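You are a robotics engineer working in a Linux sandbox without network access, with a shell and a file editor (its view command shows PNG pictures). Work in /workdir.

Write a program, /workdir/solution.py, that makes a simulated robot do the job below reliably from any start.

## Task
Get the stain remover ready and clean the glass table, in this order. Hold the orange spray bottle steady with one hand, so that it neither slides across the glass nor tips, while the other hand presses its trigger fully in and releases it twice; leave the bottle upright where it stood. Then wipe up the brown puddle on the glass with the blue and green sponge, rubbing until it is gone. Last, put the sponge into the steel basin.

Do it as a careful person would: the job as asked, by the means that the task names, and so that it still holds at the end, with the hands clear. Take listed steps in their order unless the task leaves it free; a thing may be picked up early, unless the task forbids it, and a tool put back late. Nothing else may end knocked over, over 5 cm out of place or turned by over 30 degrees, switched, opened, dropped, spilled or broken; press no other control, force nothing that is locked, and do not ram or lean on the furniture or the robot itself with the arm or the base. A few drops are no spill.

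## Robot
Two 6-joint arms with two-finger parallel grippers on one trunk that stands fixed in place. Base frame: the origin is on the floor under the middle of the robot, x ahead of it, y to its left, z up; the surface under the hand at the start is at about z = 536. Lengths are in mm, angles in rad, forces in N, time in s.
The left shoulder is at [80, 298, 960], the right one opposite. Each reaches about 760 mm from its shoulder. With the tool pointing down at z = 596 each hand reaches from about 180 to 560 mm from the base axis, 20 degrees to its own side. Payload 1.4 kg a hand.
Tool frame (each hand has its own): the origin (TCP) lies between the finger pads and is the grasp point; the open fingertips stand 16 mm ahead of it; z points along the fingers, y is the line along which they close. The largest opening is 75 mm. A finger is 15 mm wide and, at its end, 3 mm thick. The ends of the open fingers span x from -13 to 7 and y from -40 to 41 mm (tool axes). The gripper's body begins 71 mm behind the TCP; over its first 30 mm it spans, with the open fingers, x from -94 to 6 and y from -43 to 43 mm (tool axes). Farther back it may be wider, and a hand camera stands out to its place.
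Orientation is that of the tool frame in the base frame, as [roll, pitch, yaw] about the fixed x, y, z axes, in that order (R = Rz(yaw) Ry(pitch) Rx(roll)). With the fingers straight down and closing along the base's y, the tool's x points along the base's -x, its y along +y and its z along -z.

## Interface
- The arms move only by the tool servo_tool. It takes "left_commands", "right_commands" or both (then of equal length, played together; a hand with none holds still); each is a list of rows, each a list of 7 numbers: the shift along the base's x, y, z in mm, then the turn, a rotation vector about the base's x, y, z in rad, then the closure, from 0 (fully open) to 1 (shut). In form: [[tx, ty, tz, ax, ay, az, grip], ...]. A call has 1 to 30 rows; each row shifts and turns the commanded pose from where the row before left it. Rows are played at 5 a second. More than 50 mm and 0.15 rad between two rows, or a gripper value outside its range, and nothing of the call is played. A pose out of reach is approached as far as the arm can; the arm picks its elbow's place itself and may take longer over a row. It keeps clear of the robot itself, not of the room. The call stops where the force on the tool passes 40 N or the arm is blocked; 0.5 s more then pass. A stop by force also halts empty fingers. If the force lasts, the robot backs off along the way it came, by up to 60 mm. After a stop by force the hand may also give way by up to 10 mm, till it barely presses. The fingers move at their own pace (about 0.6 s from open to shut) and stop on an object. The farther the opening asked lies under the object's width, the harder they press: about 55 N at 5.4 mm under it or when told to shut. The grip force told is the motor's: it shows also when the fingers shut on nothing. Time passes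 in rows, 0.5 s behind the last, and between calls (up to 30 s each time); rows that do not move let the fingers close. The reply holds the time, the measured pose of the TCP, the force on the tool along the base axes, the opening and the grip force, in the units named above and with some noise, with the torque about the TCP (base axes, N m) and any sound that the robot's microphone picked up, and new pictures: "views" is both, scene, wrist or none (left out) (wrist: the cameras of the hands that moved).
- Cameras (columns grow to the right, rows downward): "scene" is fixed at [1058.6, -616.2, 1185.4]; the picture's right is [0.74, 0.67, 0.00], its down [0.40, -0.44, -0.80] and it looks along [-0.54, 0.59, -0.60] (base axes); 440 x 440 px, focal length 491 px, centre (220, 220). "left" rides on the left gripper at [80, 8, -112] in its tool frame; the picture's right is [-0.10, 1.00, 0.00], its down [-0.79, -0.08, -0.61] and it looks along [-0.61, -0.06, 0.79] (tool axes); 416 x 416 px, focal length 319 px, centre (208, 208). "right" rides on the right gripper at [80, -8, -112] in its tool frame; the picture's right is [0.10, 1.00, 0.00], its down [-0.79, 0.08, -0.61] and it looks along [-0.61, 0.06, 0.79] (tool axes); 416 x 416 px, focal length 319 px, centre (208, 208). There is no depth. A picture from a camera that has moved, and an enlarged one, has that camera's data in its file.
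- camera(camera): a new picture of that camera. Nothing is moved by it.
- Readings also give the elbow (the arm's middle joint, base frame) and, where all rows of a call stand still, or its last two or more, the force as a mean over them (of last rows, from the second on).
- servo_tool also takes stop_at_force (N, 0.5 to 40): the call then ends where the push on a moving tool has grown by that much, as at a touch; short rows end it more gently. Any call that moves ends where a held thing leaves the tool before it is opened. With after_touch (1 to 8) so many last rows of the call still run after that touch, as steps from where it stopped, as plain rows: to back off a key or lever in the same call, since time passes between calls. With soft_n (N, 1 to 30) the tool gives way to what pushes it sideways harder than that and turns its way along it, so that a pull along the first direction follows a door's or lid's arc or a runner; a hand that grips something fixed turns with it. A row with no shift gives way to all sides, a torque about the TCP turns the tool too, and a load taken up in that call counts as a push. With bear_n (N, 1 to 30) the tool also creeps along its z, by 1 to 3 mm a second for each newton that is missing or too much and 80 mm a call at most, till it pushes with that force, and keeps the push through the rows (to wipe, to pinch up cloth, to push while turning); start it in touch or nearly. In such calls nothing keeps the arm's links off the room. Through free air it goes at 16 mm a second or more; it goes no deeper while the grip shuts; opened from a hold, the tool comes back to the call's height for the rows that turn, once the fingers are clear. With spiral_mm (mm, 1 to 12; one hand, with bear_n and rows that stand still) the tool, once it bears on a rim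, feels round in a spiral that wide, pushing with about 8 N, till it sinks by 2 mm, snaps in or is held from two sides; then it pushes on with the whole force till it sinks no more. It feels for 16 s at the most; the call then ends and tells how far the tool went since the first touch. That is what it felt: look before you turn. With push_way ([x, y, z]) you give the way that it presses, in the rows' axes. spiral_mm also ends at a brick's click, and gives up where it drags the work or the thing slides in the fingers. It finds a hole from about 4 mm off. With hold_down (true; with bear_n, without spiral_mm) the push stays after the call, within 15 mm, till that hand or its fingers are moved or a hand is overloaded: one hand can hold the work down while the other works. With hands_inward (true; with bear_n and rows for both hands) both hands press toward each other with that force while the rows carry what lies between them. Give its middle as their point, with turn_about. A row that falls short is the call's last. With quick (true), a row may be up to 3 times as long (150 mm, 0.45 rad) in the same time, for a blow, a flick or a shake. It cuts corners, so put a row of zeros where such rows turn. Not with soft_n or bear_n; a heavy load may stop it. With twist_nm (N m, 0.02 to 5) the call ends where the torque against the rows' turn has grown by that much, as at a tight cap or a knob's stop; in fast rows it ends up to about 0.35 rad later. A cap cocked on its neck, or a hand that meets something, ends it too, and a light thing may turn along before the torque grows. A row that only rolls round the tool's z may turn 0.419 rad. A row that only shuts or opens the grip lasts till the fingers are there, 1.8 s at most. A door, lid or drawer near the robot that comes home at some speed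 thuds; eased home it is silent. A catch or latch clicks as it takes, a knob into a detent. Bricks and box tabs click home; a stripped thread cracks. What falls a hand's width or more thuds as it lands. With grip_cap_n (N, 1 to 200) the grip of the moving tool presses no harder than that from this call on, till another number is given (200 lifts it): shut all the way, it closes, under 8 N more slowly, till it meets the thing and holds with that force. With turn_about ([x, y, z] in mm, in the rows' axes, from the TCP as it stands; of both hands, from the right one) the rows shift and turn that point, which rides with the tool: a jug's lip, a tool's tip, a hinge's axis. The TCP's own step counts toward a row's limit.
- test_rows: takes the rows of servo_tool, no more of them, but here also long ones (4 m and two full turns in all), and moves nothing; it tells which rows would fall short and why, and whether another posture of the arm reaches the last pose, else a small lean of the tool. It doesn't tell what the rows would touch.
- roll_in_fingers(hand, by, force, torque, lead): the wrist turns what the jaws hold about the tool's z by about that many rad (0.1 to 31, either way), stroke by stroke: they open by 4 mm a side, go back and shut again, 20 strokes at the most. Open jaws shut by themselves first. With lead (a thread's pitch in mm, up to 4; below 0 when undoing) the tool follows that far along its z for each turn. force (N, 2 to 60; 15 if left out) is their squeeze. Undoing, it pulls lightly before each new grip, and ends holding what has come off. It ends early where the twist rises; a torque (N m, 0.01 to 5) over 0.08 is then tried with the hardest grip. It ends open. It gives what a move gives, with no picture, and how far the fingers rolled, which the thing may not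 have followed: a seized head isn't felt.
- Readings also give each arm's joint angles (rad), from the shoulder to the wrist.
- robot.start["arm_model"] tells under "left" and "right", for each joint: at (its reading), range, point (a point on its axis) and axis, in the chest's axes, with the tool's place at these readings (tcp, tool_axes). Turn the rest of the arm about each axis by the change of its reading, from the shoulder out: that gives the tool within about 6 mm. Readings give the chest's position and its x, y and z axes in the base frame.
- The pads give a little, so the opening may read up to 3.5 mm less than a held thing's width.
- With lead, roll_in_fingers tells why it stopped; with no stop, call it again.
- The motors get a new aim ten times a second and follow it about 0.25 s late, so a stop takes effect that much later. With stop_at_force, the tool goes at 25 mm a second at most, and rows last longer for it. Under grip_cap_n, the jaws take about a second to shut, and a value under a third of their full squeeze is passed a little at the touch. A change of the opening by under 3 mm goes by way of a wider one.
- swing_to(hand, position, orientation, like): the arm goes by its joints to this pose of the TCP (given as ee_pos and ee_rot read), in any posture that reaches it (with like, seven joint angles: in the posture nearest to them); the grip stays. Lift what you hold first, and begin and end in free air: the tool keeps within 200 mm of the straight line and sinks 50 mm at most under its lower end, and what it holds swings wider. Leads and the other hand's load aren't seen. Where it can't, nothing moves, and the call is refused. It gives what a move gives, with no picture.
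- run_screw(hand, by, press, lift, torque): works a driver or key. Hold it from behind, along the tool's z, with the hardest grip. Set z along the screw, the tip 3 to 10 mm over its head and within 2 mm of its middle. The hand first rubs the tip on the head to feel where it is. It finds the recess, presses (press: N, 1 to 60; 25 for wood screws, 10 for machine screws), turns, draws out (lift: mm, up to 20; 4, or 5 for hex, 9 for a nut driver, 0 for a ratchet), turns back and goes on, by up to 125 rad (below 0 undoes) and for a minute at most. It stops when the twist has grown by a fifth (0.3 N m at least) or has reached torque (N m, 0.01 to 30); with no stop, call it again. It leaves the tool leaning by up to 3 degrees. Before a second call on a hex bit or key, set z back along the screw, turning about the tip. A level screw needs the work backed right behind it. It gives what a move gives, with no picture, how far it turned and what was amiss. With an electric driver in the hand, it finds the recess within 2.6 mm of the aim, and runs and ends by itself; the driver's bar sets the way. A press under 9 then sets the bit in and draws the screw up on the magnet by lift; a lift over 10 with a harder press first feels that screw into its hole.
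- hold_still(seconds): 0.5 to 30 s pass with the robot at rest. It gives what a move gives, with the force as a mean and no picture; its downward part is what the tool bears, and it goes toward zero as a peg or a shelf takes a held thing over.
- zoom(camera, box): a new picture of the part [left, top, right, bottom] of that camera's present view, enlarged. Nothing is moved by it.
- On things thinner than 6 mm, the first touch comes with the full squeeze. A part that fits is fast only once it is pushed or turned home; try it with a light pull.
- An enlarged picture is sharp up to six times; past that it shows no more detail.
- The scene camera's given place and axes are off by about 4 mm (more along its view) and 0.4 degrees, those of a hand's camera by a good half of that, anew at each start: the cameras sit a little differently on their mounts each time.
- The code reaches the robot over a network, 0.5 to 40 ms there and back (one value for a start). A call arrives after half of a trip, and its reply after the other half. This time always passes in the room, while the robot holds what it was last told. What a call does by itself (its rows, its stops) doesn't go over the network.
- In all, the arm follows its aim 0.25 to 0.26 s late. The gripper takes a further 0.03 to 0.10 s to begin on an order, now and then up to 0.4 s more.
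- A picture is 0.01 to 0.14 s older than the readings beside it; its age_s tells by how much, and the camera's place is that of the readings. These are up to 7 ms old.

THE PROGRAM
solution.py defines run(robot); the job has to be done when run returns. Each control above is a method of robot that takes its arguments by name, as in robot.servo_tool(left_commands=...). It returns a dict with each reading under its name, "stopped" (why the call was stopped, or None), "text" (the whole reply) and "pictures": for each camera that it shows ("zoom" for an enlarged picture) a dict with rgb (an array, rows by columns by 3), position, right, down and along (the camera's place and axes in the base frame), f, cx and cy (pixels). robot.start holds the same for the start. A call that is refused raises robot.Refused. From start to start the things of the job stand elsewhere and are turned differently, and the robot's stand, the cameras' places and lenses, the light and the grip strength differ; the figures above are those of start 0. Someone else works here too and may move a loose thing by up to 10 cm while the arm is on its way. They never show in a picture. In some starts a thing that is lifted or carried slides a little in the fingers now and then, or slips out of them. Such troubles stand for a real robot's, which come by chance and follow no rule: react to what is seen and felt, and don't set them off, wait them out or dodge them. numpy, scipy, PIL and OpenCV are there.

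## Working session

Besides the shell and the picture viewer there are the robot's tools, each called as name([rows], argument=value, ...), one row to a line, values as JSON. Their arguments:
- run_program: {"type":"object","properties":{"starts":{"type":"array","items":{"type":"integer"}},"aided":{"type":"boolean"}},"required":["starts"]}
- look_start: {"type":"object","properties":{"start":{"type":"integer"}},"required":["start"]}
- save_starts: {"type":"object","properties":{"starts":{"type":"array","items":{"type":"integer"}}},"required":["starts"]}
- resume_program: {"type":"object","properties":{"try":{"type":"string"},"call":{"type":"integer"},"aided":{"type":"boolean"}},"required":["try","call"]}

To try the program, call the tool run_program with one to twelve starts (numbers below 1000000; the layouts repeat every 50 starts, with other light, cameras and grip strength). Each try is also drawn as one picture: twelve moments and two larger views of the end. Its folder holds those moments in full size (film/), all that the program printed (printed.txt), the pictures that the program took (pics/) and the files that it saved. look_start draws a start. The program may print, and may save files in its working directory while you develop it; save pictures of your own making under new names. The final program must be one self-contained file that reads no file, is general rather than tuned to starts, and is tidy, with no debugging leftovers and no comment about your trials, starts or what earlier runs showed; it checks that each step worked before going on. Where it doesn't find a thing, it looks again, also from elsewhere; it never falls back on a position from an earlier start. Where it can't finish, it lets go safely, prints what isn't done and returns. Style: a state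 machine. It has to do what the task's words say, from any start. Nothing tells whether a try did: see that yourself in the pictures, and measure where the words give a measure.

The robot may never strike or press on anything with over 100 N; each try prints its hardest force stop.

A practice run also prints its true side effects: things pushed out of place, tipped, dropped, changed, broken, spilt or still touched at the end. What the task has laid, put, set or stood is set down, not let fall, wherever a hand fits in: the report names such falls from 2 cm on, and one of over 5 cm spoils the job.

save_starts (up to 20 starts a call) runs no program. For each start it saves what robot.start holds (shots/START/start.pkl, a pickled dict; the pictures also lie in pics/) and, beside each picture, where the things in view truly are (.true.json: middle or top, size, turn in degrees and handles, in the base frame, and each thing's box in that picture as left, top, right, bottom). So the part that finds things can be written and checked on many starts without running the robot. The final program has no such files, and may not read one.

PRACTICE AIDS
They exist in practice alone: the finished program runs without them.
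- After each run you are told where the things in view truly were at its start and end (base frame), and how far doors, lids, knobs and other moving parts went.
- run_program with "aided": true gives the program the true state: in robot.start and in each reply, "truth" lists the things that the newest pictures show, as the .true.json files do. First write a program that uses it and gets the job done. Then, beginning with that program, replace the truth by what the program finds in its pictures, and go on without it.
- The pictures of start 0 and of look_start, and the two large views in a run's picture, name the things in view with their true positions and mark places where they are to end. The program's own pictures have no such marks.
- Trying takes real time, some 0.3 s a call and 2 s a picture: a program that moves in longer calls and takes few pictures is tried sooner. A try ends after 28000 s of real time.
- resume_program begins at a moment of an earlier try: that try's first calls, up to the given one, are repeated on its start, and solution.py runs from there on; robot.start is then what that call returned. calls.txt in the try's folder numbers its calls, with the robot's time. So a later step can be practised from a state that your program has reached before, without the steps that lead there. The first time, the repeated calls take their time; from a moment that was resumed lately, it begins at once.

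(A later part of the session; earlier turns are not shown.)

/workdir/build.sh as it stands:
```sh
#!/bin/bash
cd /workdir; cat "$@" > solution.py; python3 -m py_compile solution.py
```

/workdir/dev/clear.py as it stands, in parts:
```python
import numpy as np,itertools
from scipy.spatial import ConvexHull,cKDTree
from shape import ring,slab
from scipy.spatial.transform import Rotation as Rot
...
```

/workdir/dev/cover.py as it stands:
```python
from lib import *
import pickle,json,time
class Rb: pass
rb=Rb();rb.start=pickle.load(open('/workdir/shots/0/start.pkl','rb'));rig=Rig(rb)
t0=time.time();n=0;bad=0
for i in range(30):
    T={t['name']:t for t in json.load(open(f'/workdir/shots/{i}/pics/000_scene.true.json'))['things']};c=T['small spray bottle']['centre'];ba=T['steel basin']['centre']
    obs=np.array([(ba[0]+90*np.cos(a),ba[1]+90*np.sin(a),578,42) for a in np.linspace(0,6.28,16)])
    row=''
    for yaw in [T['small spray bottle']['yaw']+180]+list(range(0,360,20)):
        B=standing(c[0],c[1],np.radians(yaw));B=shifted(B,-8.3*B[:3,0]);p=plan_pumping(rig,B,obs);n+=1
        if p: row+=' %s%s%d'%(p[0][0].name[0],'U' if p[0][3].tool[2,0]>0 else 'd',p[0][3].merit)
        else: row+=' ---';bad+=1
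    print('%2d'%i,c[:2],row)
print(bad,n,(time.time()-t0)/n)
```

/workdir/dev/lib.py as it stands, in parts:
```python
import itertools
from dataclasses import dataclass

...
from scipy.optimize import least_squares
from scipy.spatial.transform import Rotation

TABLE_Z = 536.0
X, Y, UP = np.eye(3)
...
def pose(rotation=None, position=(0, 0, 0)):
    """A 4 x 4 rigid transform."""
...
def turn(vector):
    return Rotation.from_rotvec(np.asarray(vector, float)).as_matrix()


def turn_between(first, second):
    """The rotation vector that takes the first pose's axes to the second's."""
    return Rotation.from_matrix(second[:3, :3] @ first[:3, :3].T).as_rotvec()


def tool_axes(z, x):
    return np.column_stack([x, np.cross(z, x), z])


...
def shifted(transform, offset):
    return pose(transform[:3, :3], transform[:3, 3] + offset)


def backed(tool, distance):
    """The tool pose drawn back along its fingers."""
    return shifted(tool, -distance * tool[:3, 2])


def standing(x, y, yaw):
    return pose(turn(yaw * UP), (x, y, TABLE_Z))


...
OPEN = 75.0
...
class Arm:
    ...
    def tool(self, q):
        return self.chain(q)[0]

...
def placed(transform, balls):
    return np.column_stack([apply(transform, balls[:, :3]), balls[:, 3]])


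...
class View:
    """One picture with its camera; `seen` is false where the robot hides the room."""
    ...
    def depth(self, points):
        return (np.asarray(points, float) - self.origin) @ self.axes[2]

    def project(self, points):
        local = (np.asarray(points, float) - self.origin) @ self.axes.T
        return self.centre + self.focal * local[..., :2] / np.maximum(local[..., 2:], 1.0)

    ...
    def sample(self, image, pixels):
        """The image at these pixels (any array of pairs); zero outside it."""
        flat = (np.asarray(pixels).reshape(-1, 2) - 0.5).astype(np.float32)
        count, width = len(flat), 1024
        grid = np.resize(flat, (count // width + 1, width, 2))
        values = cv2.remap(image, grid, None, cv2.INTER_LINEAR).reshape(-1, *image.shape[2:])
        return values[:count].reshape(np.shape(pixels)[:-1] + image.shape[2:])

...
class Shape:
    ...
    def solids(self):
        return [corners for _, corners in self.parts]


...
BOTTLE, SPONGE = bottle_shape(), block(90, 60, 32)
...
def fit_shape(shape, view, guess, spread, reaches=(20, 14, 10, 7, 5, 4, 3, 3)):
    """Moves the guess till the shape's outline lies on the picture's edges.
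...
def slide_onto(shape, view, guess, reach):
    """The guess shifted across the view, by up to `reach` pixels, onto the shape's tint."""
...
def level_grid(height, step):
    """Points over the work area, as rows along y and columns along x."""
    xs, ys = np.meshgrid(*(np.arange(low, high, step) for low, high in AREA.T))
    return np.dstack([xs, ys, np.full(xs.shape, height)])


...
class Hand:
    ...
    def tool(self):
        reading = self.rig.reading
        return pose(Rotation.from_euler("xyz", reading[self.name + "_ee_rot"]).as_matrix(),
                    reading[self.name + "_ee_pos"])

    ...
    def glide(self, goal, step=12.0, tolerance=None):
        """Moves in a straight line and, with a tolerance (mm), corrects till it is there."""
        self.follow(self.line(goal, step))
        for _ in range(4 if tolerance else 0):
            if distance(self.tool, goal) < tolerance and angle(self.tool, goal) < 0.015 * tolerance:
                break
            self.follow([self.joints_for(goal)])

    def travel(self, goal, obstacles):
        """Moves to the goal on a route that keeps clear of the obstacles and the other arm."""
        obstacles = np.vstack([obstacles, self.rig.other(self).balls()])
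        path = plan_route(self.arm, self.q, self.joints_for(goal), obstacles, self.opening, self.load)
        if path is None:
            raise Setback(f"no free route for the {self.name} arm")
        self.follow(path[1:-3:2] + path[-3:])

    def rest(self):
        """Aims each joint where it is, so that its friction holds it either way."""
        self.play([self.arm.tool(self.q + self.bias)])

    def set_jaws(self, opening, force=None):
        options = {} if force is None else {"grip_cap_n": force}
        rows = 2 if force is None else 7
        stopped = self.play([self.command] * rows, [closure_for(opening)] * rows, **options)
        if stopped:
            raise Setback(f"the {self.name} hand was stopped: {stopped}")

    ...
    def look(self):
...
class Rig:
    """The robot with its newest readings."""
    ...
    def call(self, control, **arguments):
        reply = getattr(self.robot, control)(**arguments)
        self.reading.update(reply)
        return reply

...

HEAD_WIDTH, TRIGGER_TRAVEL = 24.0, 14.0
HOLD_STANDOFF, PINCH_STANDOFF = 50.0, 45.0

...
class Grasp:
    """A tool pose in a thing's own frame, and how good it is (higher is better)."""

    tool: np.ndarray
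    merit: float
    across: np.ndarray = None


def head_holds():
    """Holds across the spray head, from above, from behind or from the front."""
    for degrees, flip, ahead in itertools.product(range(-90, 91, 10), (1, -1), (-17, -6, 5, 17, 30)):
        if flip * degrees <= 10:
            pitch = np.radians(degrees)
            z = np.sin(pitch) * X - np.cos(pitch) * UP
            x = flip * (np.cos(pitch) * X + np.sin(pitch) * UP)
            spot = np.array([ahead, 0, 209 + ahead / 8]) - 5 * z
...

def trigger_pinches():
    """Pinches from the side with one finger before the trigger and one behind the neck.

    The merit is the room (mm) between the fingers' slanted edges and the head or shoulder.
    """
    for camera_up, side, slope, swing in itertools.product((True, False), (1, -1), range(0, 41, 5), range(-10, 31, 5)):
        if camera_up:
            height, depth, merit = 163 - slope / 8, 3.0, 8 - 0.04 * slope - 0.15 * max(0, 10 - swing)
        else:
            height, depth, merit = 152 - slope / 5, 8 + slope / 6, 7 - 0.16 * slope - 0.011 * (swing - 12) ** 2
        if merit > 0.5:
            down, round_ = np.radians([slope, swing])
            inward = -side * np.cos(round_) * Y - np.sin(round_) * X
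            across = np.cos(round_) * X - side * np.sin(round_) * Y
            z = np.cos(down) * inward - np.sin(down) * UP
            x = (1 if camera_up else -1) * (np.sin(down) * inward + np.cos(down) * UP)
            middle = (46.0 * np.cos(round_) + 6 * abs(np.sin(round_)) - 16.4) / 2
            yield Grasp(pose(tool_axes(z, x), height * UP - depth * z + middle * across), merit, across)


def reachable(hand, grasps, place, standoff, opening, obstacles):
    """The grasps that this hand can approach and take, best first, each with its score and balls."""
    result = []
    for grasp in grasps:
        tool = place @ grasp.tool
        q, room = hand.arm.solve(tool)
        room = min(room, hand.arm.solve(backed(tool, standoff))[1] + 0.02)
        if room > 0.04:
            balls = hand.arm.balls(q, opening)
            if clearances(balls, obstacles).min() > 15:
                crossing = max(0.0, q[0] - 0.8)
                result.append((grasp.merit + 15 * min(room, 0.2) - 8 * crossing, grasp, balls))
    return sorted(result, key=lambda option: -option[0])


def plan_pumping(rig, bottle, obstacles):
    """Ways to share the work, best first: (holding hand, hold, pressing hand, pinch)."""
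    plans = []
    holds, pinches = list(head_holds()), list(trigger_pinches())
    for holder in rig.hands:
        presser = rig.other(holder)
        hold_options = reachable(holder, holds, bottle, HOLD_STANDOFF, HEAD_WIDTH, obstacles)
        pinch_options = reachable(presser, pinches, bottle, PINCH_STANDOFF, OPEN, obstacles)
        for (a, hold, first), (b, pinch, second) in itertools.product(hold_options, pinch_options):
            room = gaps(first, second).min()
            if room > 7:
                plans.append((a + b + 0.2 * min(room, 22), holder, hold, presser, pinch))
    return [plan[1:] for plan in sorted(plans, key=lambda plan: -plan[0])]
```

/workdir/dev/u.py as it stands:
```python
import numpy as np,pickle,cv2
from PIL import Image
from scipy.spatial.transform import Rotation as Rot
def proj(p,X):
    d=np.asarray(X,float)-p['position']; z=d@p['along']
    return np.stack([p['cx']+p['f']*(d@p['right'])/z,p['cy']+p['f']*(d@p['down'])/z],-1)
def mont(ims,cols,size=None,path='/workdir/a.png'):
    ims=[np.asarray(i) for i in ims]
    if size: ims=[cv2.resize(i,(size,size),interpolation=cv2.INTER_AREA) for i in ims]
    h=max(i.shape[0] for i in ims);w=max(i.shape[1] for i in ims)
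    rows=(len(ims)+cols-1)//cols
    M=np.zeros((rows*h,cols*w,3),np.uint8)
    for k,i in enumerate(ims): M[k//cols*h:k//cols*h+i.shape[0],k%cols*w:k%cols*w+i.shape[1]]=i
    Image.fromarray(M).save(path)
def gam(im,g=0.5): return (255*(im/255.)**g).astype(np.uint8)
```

```bash
cd /workdir && python3 - <<'E'
p='/workdir/src/60_grasps.py';s=open(p).read()
old=s[s.index('def trigger_pinches'):s.index('def reachable')]
new='''def pad_margin(points):
    """How far these points (tool frame) lie inside the outline of a finger's face."""
    x, z = points[..., 0], points[..., 2]
    return np.minimum(np.minimum(16 - z, 7 - x), (x + 5 + 0.83 * (16 - z)) / 1.3)


def finger_rims():
    """Points (tool frame) along the edges of the finger on the +y side, when it is shut."""
    return np.array([(x, np.interp(z, (-40, -20, 16), thickness), z) for z in range(16, -40, -5)
                     for x in (7, -5 - 0.83 * (16 - z)) for thickness in ((3, 2, 0), (17, 8, 3))])


def seat_pinch(axes, across, walls):
    """Where fingers with these axes cover trigger and neck and have the most room to head and shoulder."""
    spots = np.array([height * UP - depth * axes[:, 2] for height in range(141, 169, 3) for depth in range(-2, 15, 2)])
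    back = -across * (1, 1, 0) / np.hypot(*across[:2])
    neck = np.array([back * (16.4 if z > 161 else 13.5) + z * UP for z in range(142, 180, 4)])

    def touch(points, way):
        margins = pad_margin((points - spots[:, None]) @ axes)
        covered = margins >= np.minimum(-3, margins.max(1, keepdims=True))
        return margins.max(1), np.where(covered, (points - spots[:, None]) @ way, -np.inf).max(1)

    def room(middles, openings):
        rims = [(finger_rims() * (1, s, 1) + s * openings[:, None, None] / 2 * Y) @ axes.T for s in (-1, 1)]
        points = np.concatenate(rims, 1) + (spots + middles[:, None] * across)[:, None]
        return np.min([(points @ wall[:, :3].T + wall[:, 3]).max(2).min(1) for wall in walls], 0)

    on_neck, rear = touch(neck, -across)
    on_trigger, front = touch(TRIGGER_PIVOT + TRIGGER_FACE, across)
    on_pressed, pressed = touch(TRIGGER_PIVOT + TRIGGER_FACE @ turn(TRIGGER_TURN * Y).T, across)
    merits = np.min([on_neck - 1, on_trigger, on_pressed, room((front - rear) / 2, front + rear),
                     room((front - rear) / 2, np.full(len(spots), OPEN)), room((pressed - rear) / 2, pressed + rear)], 0)
    k = merits.argmax()
    return Pinch(pose(axes, spots[k] + (front[k] - rear[k]) / 2 * across), min(merits[k], 7.5),
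                 across, front[k] + rear[k], pressed[k] + rear[k])


@functools.cache
def trigger_pinches():
    """Pinches from either side, with one finger before the trigger and one behind the neck."""
    body, nozzle, head, tail = (BOTTLE.solids[k] for k in (0, 4, -2, -1))
    walls = [np.unique(ConvexHull(solid).equations.round(2), axis=0)
             for solid in (body[body[:, 2] > 100], nozzle, head, tail)]
    pinches, mirror = [], np.diag([1, -1, 1])
    for camera, slope, swing, roll in itertools.product((1, -1), range(-8, 41, 8), range(-20, 37, 7), (-10, 0, 10)):
        turned = Rotation.from_euler("yxz", [-roll, slope, -swing], degrees=True).as_matrix()
        pinch = seat_pinch(turned @ tool_axes(-Y, camera * UP), turned @ X, walls)
        if pinch.merit > 1.5:
            pinch.merit -= abs(roll) / 10 + max(0, abs(swing) - 15) / 6 + abs(slope) / 30
            twin = pose(mirror @ pinch.tool[:3, :3] @ mirror, mirror @ pinch.tool[:3, 3])
            pinches += [pinch, replace(pinch, tool=twin, across=mirror @ pinch.across)]
    return pinches


'''
s=s.replace(old,new)
s=s.replace('''    merit: float
    across: np.ndarray = None
''','''    merit: float


@dataclass
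class Pinch(Grasp):
    """A grasp round trigger and neck: its way toward the trigger, and its widths before and after the press."""

    across: np.ndarray
    released: float
    pressed: float
''')
s=s.replace('''HEAD_WIDTH, TRIGGER_TRAVEL = 24.0, 14.0
''','''HEAD_WIDTH = 24.0
TRIGGER_PIVOT, TRIGGER_TURN = np.array([34.5, 0, 203]), np.radians(20)
TRIGGER_FACE = np.array([(12.1 - drop / 6.5, y, -28.5 - drop) for drop in (0, 6.5, 13, 19.5) for y in (-6, 0, 6)])
''')
s=s.replace("list(head_holds()), list(trigger_pinches())","list(head_holds()), trigger_pinches()")
open(p,'w').write(s)
p='/workdir/src/10_geometry.py';s=open(p).read()
s=s.replace("import itertools\nfrom dataclasses import dataclass","import functools\nimport itertools\nfrom dataclasses import dataclass, replace").replace("from scipy.spatial.transform","from scipy.spatial import ConvexHull\nfrom scipy.spatial.transform")
open(p,'w').write(s)
E
cat src/[1-6]* > dev/lib.py; cd dev; cat > t.py <<'E'
from lib import *
import time
np.set_printoptions(suppress=True,precision=2,linewidth=200)
t=time.time();P=trigger_pinches();print(len(P),time.time()-t)
for p in P[::26]: print(p.tool[:3,2],p.tool[2,0].round(1),p.across,p.tool[:3,3].round(),round(p.merit,1),round(p.released,1),round(p.pressed,1),np.linalg.det(p.tool).round(2))
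E
python3 t.py
```

```text
554 11.001155853271484
[ 0.34 -0.93  0.14] 1.0 [ 0.93  0.31 -0.17] [ 11.   6. 160.] 3.2 62.0 50.1 1.0
[-0.14 -0.98  0.14] 1.0 [ 0.99 -0.14  0.  ] [ 16.   4. 164.] 6.9 63.4 53.0 1.0
[-0.58 -0.8   0.14] 1.0 [ 0.81 -0.56  0.17] [ 15.  -1. 169.] 1.1 59.5 50.5 1.0
[-0.14 -0.99  0.  ] 1.0 [ 0.98 -0.14 -0.17] [ 13.  -2. 160.] 5.5 62.8 49.6 1.0
[-0.59 -0.81  0.  ] 1.0 [ 0.81 -0.59  0.  ] [ 12.  -4. 162.] 3.9 56.8 46.6 1.0
[-0.02 -0.99 -0.14] 1.0 [ 0.98 -0.04  0.17] [ 15.   1. 171.] 6.2 64.4 53.7 1.0
[-0.58 -0.8  -0.14] 1.0 [ 0.81 -0.56 -0.17] [ 10.  -4. 157.] 2.7 57.4 45.3 1.0
[-0.02 -0.96 -0.28] 0.9 [ 0.98 -0.07  0.17] [ 16.   5. 166.] 6.0 64.5 53.8 1.0
[-0.57 -0.78 -0.28] 0.9 [ 0.82 -0.54 -0.17] [  8.  -7. 154.] 2.5 57.2 44.9 1.0
[-0.13 -0.9  -0.41] 0.9 [ 0.99 -0.07 -0.16] [ 13.   3. 159.] 4.5 61.9 48.8 1.0
[-0.54 -0.74 -0.41] 0.9 [ 0.81 -0.59  0.  ] [ 10.  -7. 162.] 3.2 57.6 49.2 1.0
[-0.12 -0.84 -0.53] 0.8 [ 0.96 -0.23  0.15] [ 16.  -0. 166.] 5.4 64.3 53.8 1.0
[ 0.26 -0.72 -0.64] 0.8 [0.96 0.23 0.13] [ 14.   8. 159.] 1.0 62.4 50.0 1.0
[-0.2  -0.74 -0.64] 0.8 [ 0.92 -0.36  0.13] [ 15.  -4. 162.] 4.8 63.1 53.1 1.0
[ 0.22 -0.96  0.14] -1.0 [0.95 0.25 0.17] [ 16.   8. 155.] 4.1 64.8 54.4 1.0
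[-0.37 -0.92  0.14] -1.0 [ 0.9  -0.39 -0.17] [  8.  -6. 146.] 5.1 60.5 48.9 1.0
[ 0.1  -0.99  0.  ] -1.0 [0.98 0.1  0.17] [ 16.   8. 156.] 4.7 65.2 54.5 1.0
[-0.48 -0.87 -0.  ] -1.0 [ 0.86 -0.48 -0.17] [  7.  -6. 145.] 4.2 59.9 50.5 1.0
[-0.14 -0.98 -0.14] -1.0 [ 0.99 -0.14  0.  ] [ 16.   6. 154.] 6.1 62.5 52.2 1.0
[ 0.1  -0.96 -0.28] -0.9 [0.98 0.06 0.17] [ 16.  12. 156.] 1.8 64.9 54.2 1.0
[-0.47 -0.84 -0.28] -1.0 [ 0.87 -0.48  0.  ] [ 11.  -8. 140.] -0.6 60.1 50.9 1.0
[-0.5  -0.69 -0.53] -0.8 [ 0.74 -0.65  0.15] [  9. -10. 154.] -3.5 56.7 48.5 1.0
```

```bash
cd /workdir/dev; sed -i "s/row+=' %s%s%d'/row+=' %s%s%2d'/; s/row+=' ---'/row+=' ----'/; s/range(0,360,20)/range(0,360,30)/" cover.py; time python3 cover.py
```

```text
 0 [575.0, 165.0]  rU 6 rU 5 rU 5 rd 5 ld 1 ld 6 ld 7 ld 6 rU 4 rd 1 ld 6 ld 7 ld 4
 1 [434.0, -18.0]  rU 5 rU 6 lU 5 lU 6 ld 6 rU 6 rU 6 lU 5 lU 6 lU 6 rd 6 rU 6 rU 5
 2 [602.0, 59.0]  rU 4 rU 4 rd 7 rd 6 ld 6 ld 7 ld 6 rd 6 rd 5 rd 6 ld 7 ld 6 ld 3
 3 [479.0, -30.0]  rU 6 lU 6 rd 6 lU 6 ld 6 rd 6 rU 6 lU 6 lU 5 lU 6 rd 6 rU 5 ld 6
 4 [534.0, -51.0]  rd 6 rd 6 rd 6 rd 4 rd 6 ld 4 rd 4 rd 6 rd 6 rd 6 rd 7 ld 4 ld 6
 5 [508.0, -33.0]  rd 6 lU 6 rd 6 rd 4 ld 6 rd 7 rU 4 rd 6 lU 5 rd 4 rd 7 rU 5 ld 6
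 6 [565.0, -3.0]  rd 6 rd 5 rd 7 rd 6 ld 6 ld 6 ld 5 rd 7 rd 5 rd 6 rd 6 ld 6 ld 7
 7 [518.0, -47.0]  rd 3 rd 6 rd 6 rd 4 ld 6 rd 7 rd 4 rd 6 rd 5 rd 6 rd 7 ld 4 ld 6
 8 [587.0, 7.0]  rd 6 ld 5 rd 7 rd 6 ld 6 ld 6 ld 6 ld 7 rd 6 rd 6 rd 6 ld 6 ld 7
 9 [597.0, 39.0]  rd 6 rU 5 rd 7 rd 6 ld 6 ld 7 ld 6 ld 7 rd 5 rd 6 ld 6 ld 6 ld 7
10 [459.0, 33.0]  rd 3 rU 6 lU 5 lU 6 ld 6 rU 6 rU 6 rU 6 lU 6 lU 6 rd 6 rU 6 rU 5
11 [489.0, 36.0]  rU 6 rU 6 rd 6 lU 5 ld 7 ld 4 rU 5 rU 6 lU 6 ld 6 rd 6 ld 4 ld 6
12 [538.0, 40.0]  rd 4 ld 6 rd 6 rd 4 ld 7 ld 6 ld 6 ld 6 ld 4 rd 4 rd 6 ld 4 ld 6
13 [525.0, -83.0]  rd 4 rd 6 rd 7 rd 6 rd 6 rd 6 rd 6 rd 6 rd 6 rd 6 rd 7 ld 4 ld 6
14 [626.0, -24.0]  ld 6 ld 3 rd 7 rd 7 rd 7 ld 6 ld 6 ld 6 rd 6 rd 6 rd 6 ld 6 ld 7
15 [364.0, -34.0]  lU 6 lU 6 lU 6 lU 6 lU 3 rU 6 rU 6 lU 5 lU 6 lU 6 rU 3 rU 6 rU 6
16 [593.0, 28.0]  ld 6 rd 5 rd 7 rd 6 ld 6 ld 6 ld 6 ld 7 rd 5 rd 6 ld 6 ld 6 ld 7
17 [541.0, 5.0]  rd 3 rd 5 rd 6 rd 4 ld 7 ld 4 ld 5 rd 6 rd 5 rd 4 rd 7 ld 3 ld 6
18 [444.0, -39.0]  rd 6 lU 6 lU 5 lU 6 ld 6 rU 6 rU 6 lU 6 lU 6 lU 6 rd 6 rU 6 rU 5
19 [472.0, -128.0]  rd 6 rd 7 rd 6 rd 4 rd 6 rd 6 rd 6 rd 6 rd 5 rd 6 rd 6 ld 3 lU 4
20 [591.0, 164.0]  rd 1 rU 5 rd 7 rd 6 ---- ld 5 ld 6 rU 6 rU 4 rd 1 ld 4 ld 6 ld 4
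21 [410.0, -121.0]  rU 5 rd 7 rd 4 lU 6 lU 3 rU 6 rd 7 lU 6 rd 4 lU 6 rU 6 ld 2 rU 6
22 [562.0, 96.0]  ld 6 rU 5 rd 7 rd 3 ld 5 ld 7 ld 6 ld 7 ld 2 rd 4 ld 6 ld 6 ld 7
23 [517.0, 49.0]  ld 7 rU 5 rd 6 lU 6 ld 7 ld 6 ld 5 ld 6 ld 4 ld 7 rd 6 ld 4 ld 6
24 [449.0, -118.0]  rd 6 rd 7 rd 6 rd 4 rd 6 rd 6 rd 7 rd 6 rd 4 rd 6 rd 6 ld 2 rU 4
25 [641.0, 29.0]  ld 2 rd 1 rd 7 rd 7 ---- ld 6 ld 6 rd 5 rd 6 rd 6 ---- ld 6 ld 1
26 [475.0, 150.0]  ld 6 ld 7 rU 5 rd 3 ld 6 ld 7 ld 6 ld 6 ld 6 ld 6 ld 6 ld 6 ld 6
27 [403.0, -105.0]  rU 4 lU 6 lU 6 lU 6 lU 3 rU 4 rU 6 lU 6 lU 6 lU 6 rU 6 rU 3 rU 6
28 [554.0, 195.0]  ld 6 rU 5 rU 6 rd 5 rd 2 ld 5 ld 6 ld 4 rU 4 rd 1 ld 4 ld 6 ld 6
29 [580.0, -32.0]  rd 4 rd 5 rd 7 rd 6 rd 6 ld 4 rd 2 rd 7 rd 6 rd 6 rd 6 ld 0 lU 4
3 390 0.45900070361602
real	2m59.666s
user	2m56.932s
sys	0m2.844s
```

```bash
cd /workdir && cat > dev/exp_wipe.py <<'E'
import pickle
np.set_printoptions(suppress=True,precision=1,linewidth=200)
def sp(r):
    return [(t['centre'],t.get('corners')) for t in r.get('truth',[]) if t['name']=='sponge']
def run(robot):
    rig=Rig(robot);T={t['name']:t for t in robot.start['truth']};h=rig.left
    b=T['small spray bottle'];B=standing(*b['centre'][:2],np.radians(b['yaw']+180));B=shifted(B,-8.3*B[:3,0])
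    k=np.array(T['sponge']['corners']);e=max((k[1]-k[0],k[2]-k[1]),key=lambda e:np.linalg.norm(e[:2]));S=standing(*T['sponge']['centre'][:2],np.arctan2(e[1],e[0]))
    if S[0,0]<0: S=S@pose(turn(np.pi*UP))
    obs=placed(B,BOTTLE.balls);D=np.diag([-1.,1,-1]);G=pose(D,(-4,0,24))
    v=View(robot.start['pictures']['scene']);g=level_grid(TABLE_Z,2.);br=v.sample(v.tints['brown'],v.project(g))>.5
    br&=np.linalg.norm(g[...,:2]-(385,145),axis=2)<75;c=g[br].mean(0);print('puddle',c,br.sum()*4)
    rig.right.travel(pose(D,(330,-330,900)),obs)
    h.travel(backed(S@G,80),obs)
    P=S
    for d,first in((35,1),(0,0),(0,0)):
        v=h.look()
        if first: P,f=fit_shape(SPONGE,v,slide_onto(SPONGE,v,P,70),np.array([15,15,15,.07,.07,.1]))
        else: P,f=fit_shape(SPONGE,v,P,np.array([3,3,3,.02,.02,.02]),(12,8,5,4,3,3))
        print('see',round(f,2),(P-S)[:3,3],np.degrees(turn_between(S,P)))
        h.glide(backed(P@G,d),8,1.5)
    h.rest();h.set_jaws(0,20);print('held',h.opening,h.squeeze);h.look();print(sp(rig.reading))
    W=pose(P[:3,:3]@np.linalg.inv(S[:3,:3]))@standing(0,0,np.radians(-20));W[:3,3]=c+(P-S)[:3,3]
    h.glide(shifted(h.tool,30*UP));h.look();print('lifted',h.opening,h.squeeze,sp(rig.reading))
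    h.glide(shifted(W@G,30*UP-55*W[:3,1]),15);h.look()
    h.glide(shifted(W@G,-55*W[:3,1]),8)
    def zoom():
        v=View(robot.start['pictures']['scene']);u=v.project(c);r=130*v.focal/v.depth(c)
        rig.call('zoom',camera='scene',box=[*map(float,u-r),*map(float,u+r)]);print(sp(rig.reading))
    def rub(rows):
        r=rig.call('servo_tool',left_commands=[[*map(float,x),0,0,0,1] for x in rows],bear_n=6,push_way=[0,0,-1])
        print(' | '.join(l for l in r['text'].split('\n') if 'right_' not in l and 'chest' not in l and 'joint' not in l and 'elbow' not in l and 'truth' not in l)[:600])
    rub([0*UP]*8);zoom()
    y=W[:3,1]
    rub([y*15]*9);zoom()
    rub([-y*15]*10);zoom()
    rub([y*15]*10);zoom()
    rub([-y*15]*10);zoom()
    rub([y*15]*10);zoom()
    h.glide(shifted(h.tool,40*UP));print(h.tool[:3,3],h.command[:3,3]);h.glide(shifted(h.tool,120*UP+100*Y));zoom();h.look()
E
./build.sh src/[1-6]* dev/exp_wipe.py
```

```text
(no output)
```

run_program(starts=[13], aided=true)

```text
start 13: the program ran to its end; ended at 49 s after 38 calls; force stops 0; side effects: sponge is still touched; picture: runs/015_start13/film.png
truly, at the start (base frame, mm): small spray bottle middle [525.0, -83.0, 648.0], turned -33.0 degrees; small spray bottle trigger middle [499.0, -66.0, 716.0], turned to -0.0 degrees (shut 0.0, open 20.0); sponge middle [530.0, 329.0, 552.0]; steel basin middle [675.0, -295.0, 575.0], turned 59.0 degrees
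truly, at the end (base frame, mm): small spray bottle middle [525.0, -83.0, 648.0], turned -33.0 degrees; small spray bottle trigger middle [499.0, -66.0, 716.0], turned to -0.0 degrees (shut 0.0, open 20.0); sponge middle [520.0, 433.0, 638.0]; steel basin middle [675.0, -295.0, 575.0], turned 59.0 degrees
truly, parts that move: small spray bottle trigger turns from 0 (shut) to 20 (open) degrees: -0 at the start, -0 to -0 on the way, -0 at the end
see 1.0 [-1.2 -3.4 10.4] [-4.2 -0.4  0.1]
see 0.94 [-1.4 -5.1  7.9] [-3.7 -0.2  0.1]
held 23.0 15.7
[([529.0, 329.0, 555.0], [[563.0, 369.0, 544.0], [497.0, 371.0, 545.0], [495.0, 293.0, 547.0], [558.0, 289.0, 544.0]])]
lifted 13.6 2.3 [([536.0, 328.0, 566.0], [[570.0, 370.0, 560.0], [506.0, 375.0, 571.0], [500.0, 288.0, 574.0], [563.0, 281.0, 562.0]])]
time: 30.8 | left_ee_pos: [378.5, 48.9, 570.2] | left_ee_rot: [-3.102, 0.039, 2.794] | left_contact_force: [-1.9, 5.6, 8.8] | left_mean force: [-3.17, 5.52, 9.65] | left_ft_torque: [-0.06, -0.05, 0.05] | left_opening: 4.7 | left_grip_force: 16.2
[([388.0, 32.0, 552.0], [[441.0, 47.0, 543.0], [355.0, 76.0, 540.0], [336.0, 18.0, 553.0], [421.0, -11.0, 540.0]])]
time: 33.2 | left_ee_pos: [414.5, 132.4, 558.9] | left_ee_rot: [-2.941, 0.045, 2.799] | left_contact_force: [-1.8, -5.9, 7.3] | left_ft_torque: [-0.18, 0.01, 0.06] | left_opening: 3.1 | left_grip_force: 17.4
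[([417.0, 106.0, 564.0], [[468.0, 106.0, 544.0], [381.0, 143.0, 550.0], [366.0, 107.0, 577.0], [450.0, 70.0, 582.0]])]
time: 35.7 | left_ee_pos: [381.9, 53.6, 567.6] | left_ee_rot: [3.107, 0.032, 2.794] | left_contact_force: [2.9, 6.8, 11.1] | left_ft_torque: [0.04, -0.09, -0.06] | left_opening: 3.1 | left_grip_force: 17.0
[([396.0, 45.0, 551.0], [[446.0, 68.0, 545.0], [359.0, 86.0, 542.0], [346.0, 25.0, 564.0], [435.0, 7.0, 540.0]])]
time: 38.3 | left_ee_pos: [411.4, 128.9, 558.2] | left_ee_rot: [-2.925, 0.033, 2.8] | left_contact_force: [-5.1, -5.2, 12.0] | left_ft_torque: [-0.17, -0.01, 0.04] | left_opening: 3.1 | left_grip_force: 16.6
[([414.0, 102.0, 564.0], [[465.0, 99.0, 553.0], [379.0, 140.0, 551.0], [364.0, 105.0, 579.0], [446.0, 66.0, 582.0]])]
time: 41.0 | left_ee_pos: [382.2, 58.2, 566.5] | left_ee_rot: [3.091, 0.027, 2.793] | left_contact_force: [-2.8, 9.9, 14.9] | left_ft_torque: [0.1, -0.19, -0.02] | left_opening: 2.5 | left_grip_force: 19.1
[([395.0, 50.0, 551.0], [[447.0, 70.0, 544.0], [362.0, 94.0, 543.0], [344.0, 34.0, 553.0], [432.0, 10.0, 539.0]])]
time: 43.6 | left_ee_pos: [411.1, 129.2, 558.6] | left_ee_rot: [-2.923, 0.031, 2.799] | left_contact_force: [-5.2, -5.9, 11.3] | left_ft_torque: [-0.18, 0.03, 0.01] | left_opening: 2.7 | left_grip_force: 19.8
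[([413.0, 103.0, 564.0], [[464.0, 100.0, 553.0], [378.0, 140.0, 551.0], [363.0, 105.0, 579.0], [446.0, 67.0, 582.0]])]
[455.6 250.6 567.7] [413.6 142.3 594.5]
[([520.0, 433.0, 638.0], [[568.0, 460.0, 627.0], [476.0, 466.0, 647.0], [473.0, 407.0, 648.0], [563.0, 400.0, 628.0]])]
```

```bash
cd /workdir; ls runs/015_start13/pics | grep png; cat > dev/pics.py <<'E'
import sys,glob;sys.path.insert(0,'/workdir/dev')
from u import *
fs=sorted(glob.glob(sys.argv[1]+'/pics/*.png'))
sel=sys.argv[2] if len(sys.argv)>2 else ':'
if ':' in sel: fs=eval('fs['+sel+']')
else: fs=[f for k in sel.split(',') for f in fs if f.split('/')[-1].startswith(k.zfill(3))]
ims=[]
for f in fs:
    im=cv2.resize(gam(np.array(Image.open(f).convert('RGB')),.75),(int(sys.argv[3]) if len(sys.argv)>3 else 320,)*2,interpolation=cv2.INTER_AREA);cv2.putText(im,f.split('/')[-1][:-4],(3,14),0,.5,(255,255,0),1);ims.append(im)
mont(ims,min(len(ims),1600//ims[0].shape[0]))
E
python3 dev/pics.py runs/015_start13 :; tail -30 runs/015_start13/calls.txt | cut -c1-160
```

```text
000_left.png
000_right.png
000_scene.png
004_left.png
007_left.png
014_left.png
020_left.png
022_left.png
025_left.png
028_zoom.png
031_zoom.png
033_zoom.png
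036_zoom.png
038_zoom.png
041_zoom.png
045_zoom.png
046_left.png
9 11.4 s servo_tool
10 12.3 s servo_tool
11 13.0 s servo_tool
12 13.1 s camera
13 14.0 s servo_tool
14 14.7 s servo_tool
15 15.7 s servo_tool
16 20.9 s servo_tool
17 20.9 s camera
18 22.2 s servo_tool
19 22.2 s camera
20 27.1 s servo_tool
21 27.2 s camera
22 28.7 s servo_tool
23 30.8 s servo_tool
24 30.9 s zoom
25 33.2 s servo_tool
26 33.2 s zoom
27 35.7 s servo_tool
28 35.8 s zoom
29 38.3 s servo_tool
30 38.3 s zoom
31 41.0 s servo_tool
32 41.1 s zoom
33 43.6 s servo_tool
34 43.6 s zoom
35 45.4 s servo_tool
36 49.1 s servo_tool
37 49.1 s zoom
38 49.1 s camera
```

View /workdir/a.png

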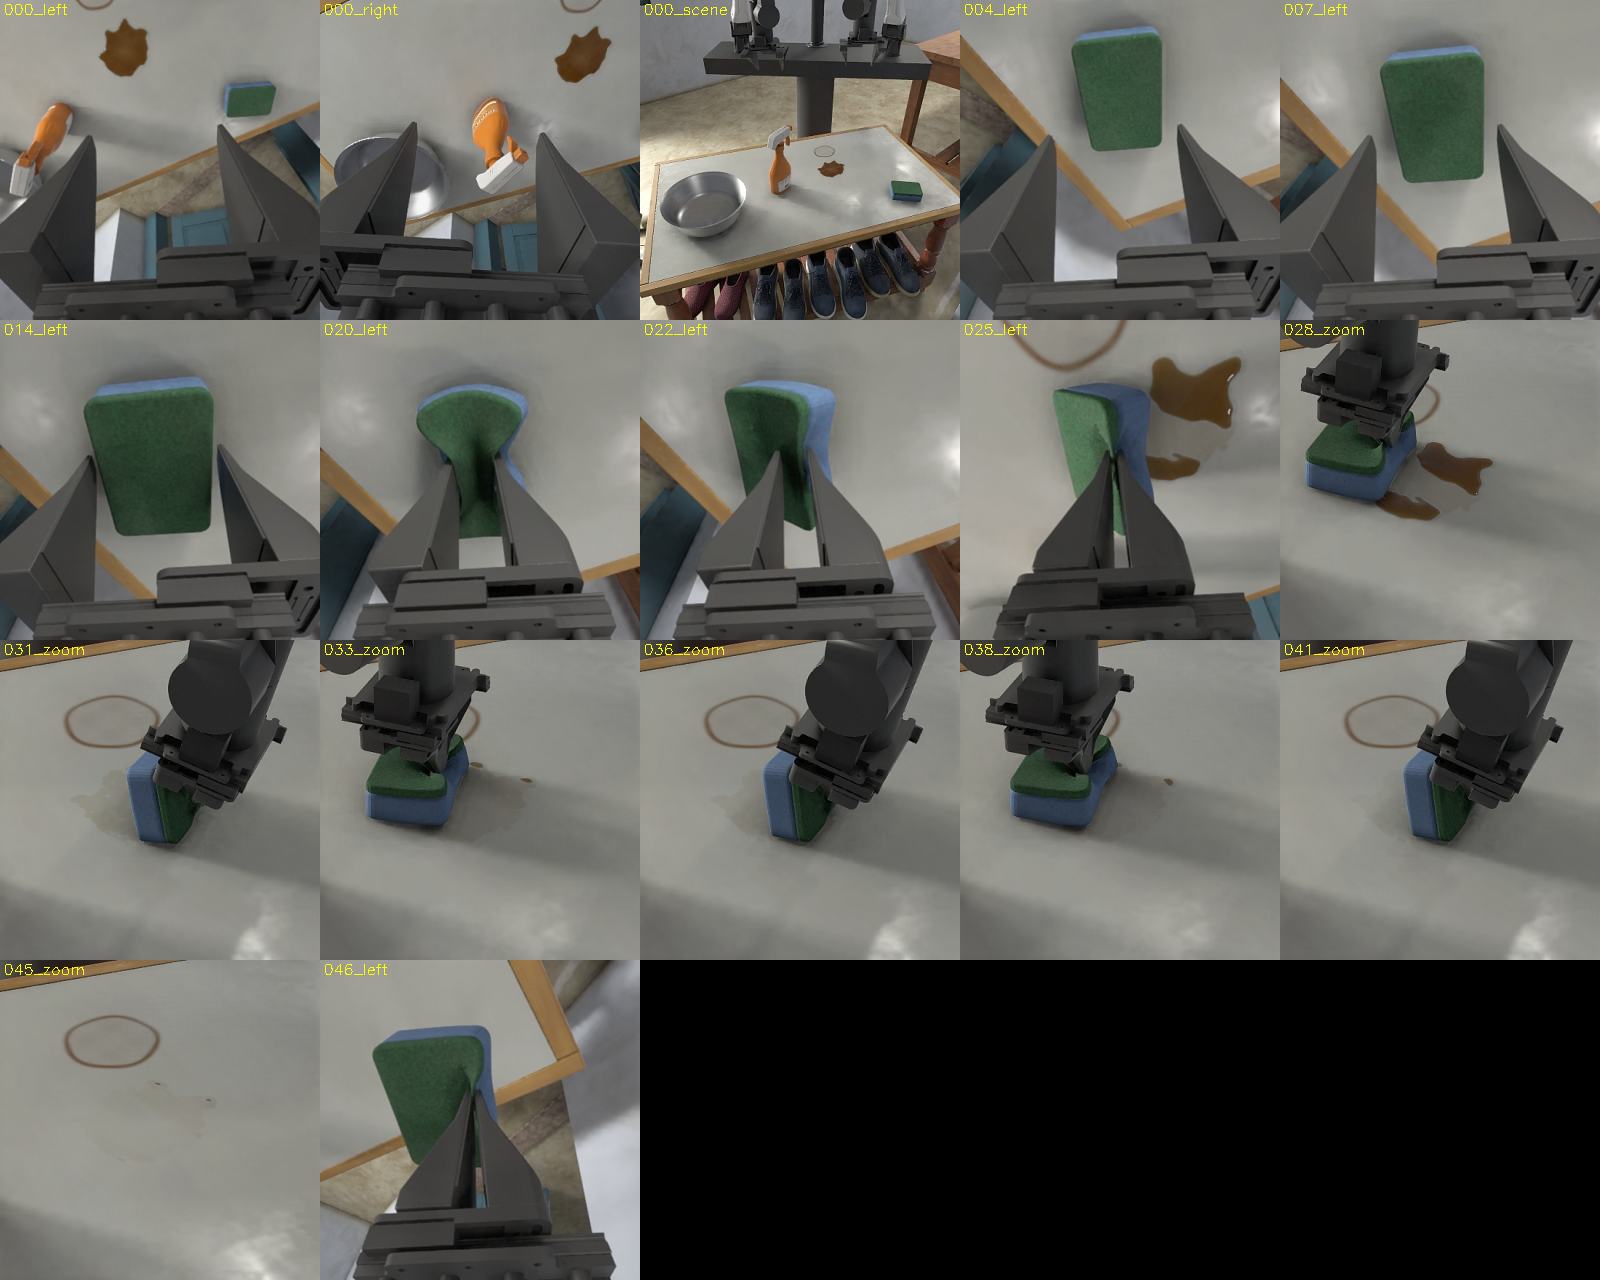

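```bash
cd /workdir/dev; cat > t.py <<'E'
from u import *
import glob
ims=[]
for k in ('025_left','028_zoom','031_zoom','036_zoom','041_zoom','045_zoom'):
    a=cv2.GaussianBlur(np.array(Image.open(f'../runs/015_start13/pics/{k}.png').convert('RGB')).astype(np.float32),(0,0),1.5)
    y=np.log((a[...,0]+5)/(a[...,2]+5));m=np.median(y);print(k,m,np.percentile(y,[5,25,75,95]))
    ims.append(cv2.applyColorMap(np.clip((y-m)/.15*255+40,0,255).astype(np.uint8),cv2.COLORMAP_TURBO)[...,::-1])
mont(ims,3,400)
E
python3 t.py
```

```text
025_left 0.063877866 [-0.0961001   0.04784735  0.08946969  0.47909532]
028_zoom 0.054705184 [-0.05016309  0.04275388  0.06345015  0.124667  ]
031_zoom 0.05596383 [-0.04246175  0.04284391  0.06748455  0.11994983]
036_zoom 0.055574417 [-0.04284643  0.04236658  0.06726314  0.10878337]
041_zoom 0.05563469 [-0.04328767  0.04258014  0.06678968  0.10443019]
045_zoom 0.06572709 [0.04014685 0.05522334 0.07662611 0.11321082]
```

View /workdir/a.png

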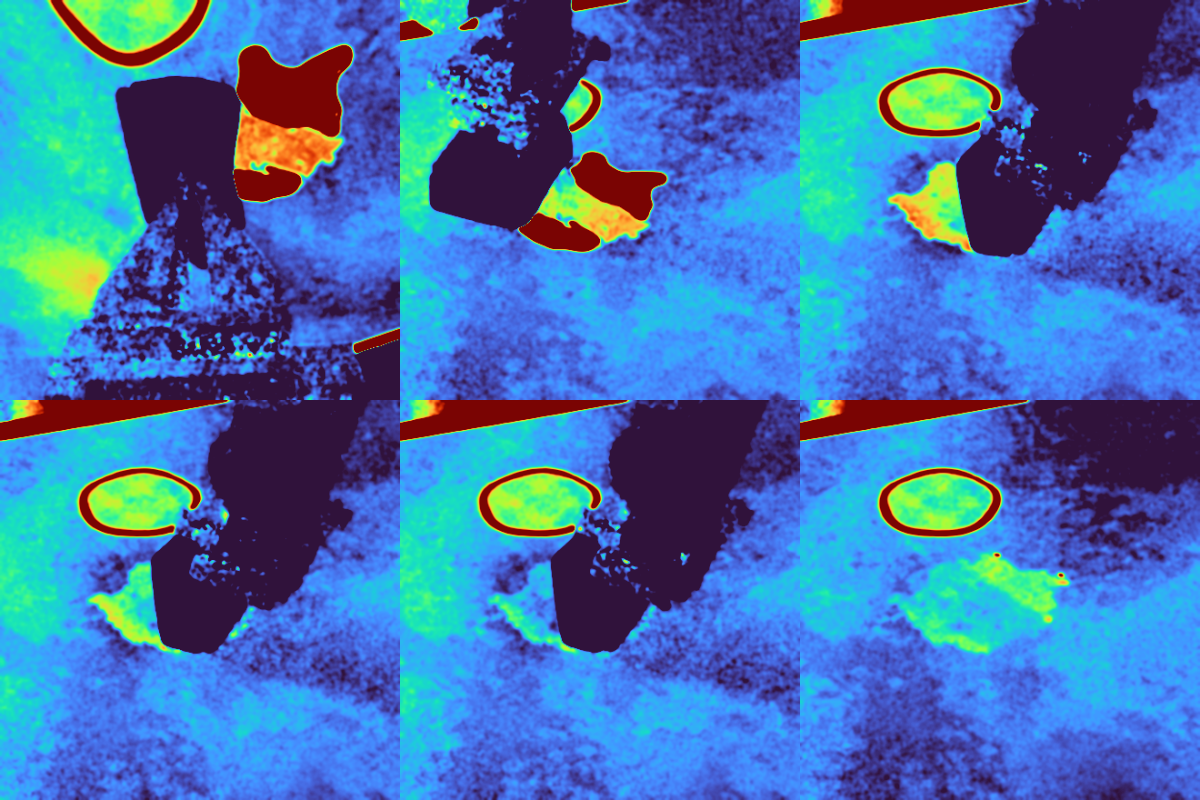

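```bash
cd /workdir && python3 - <<'E'
p='/workdir/dev/exp_wipe.py';s=open(p).read()
s=s.replace("G=pose(D,(-4,0,24))","G=pose(D,(-4,0,21));OP,AX,F={530:(45,0,3),423:(36,0,3),414:(45,1,3),369:(36,1,3)}[int(T['sponge']['centre'][0])];print(OP,AX,F)")
s=s.replace("h.set_jaws(0,20)","h.set_jaws(OP)")
old=s[s.index("    h.glide(shifted(h.tool,30*UP))"):]
new='''    h.glide(shifted(h.tool,45*UP));h.look();print('lifted',h.opening,h.squeeze,sp(rig.reading))
    y=W[:3,AX]
    h.glide(shifted(W@G,45*UP-45*y),15);h.look()
    h.glide(shifted(W@G,-45*y),8);print('W',(W@G)[:3,3])
    def zoom():
        v=View(robot.start['pictures']['scene']);u=v.project(c);r=130*v.focal/v.depth(c)
        rig.call('zoom',camera='scene',box=[*map(float,u-r),*map(float,u+r)]);print(sp(rig.reading))
    def rub(rows):
        r=rig.call('servo_tool',left_commands=[[*map(float,x),0,0,0,h.closure] for x in rows],bear_n=F,push_way=[0,0,-1])
        print(h.tool[:3,3],np.degrees(turn_between(W@G,h.tool)),r['left_contact_force'],h.opening,h.squeeze,r['stopped'],end=' ')
    rub([0*UP]*8);print()
    rub([y*15]*7);zoom()
    rub([-y*15]*8);zoom();h.look()
    for k in range(2): rub(([y*20]*6+[-y*20]*6)*2);zoom()
    rig.call('servo_tool',left_commands=[[0,0,20,0,0,0,h.closure]]*4);h.look();print(h.tool[:3,3],h.command[:3,3],sp(rig.reading))
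    rig.call('servo_tool',left_commands=[[0,30,0,0,0,0,h.closure]]*6);zoom();rig.call('hold_still',seconds=20);zoom()
'''
s=s.replace(old,new).replace("(t['centre'],t.get('corners'))","t['centre']")
open(p,'w').write(s)
E
./build.sh src/[1-6]* dev/exp_wipe.py
```

```text
(no output)
```

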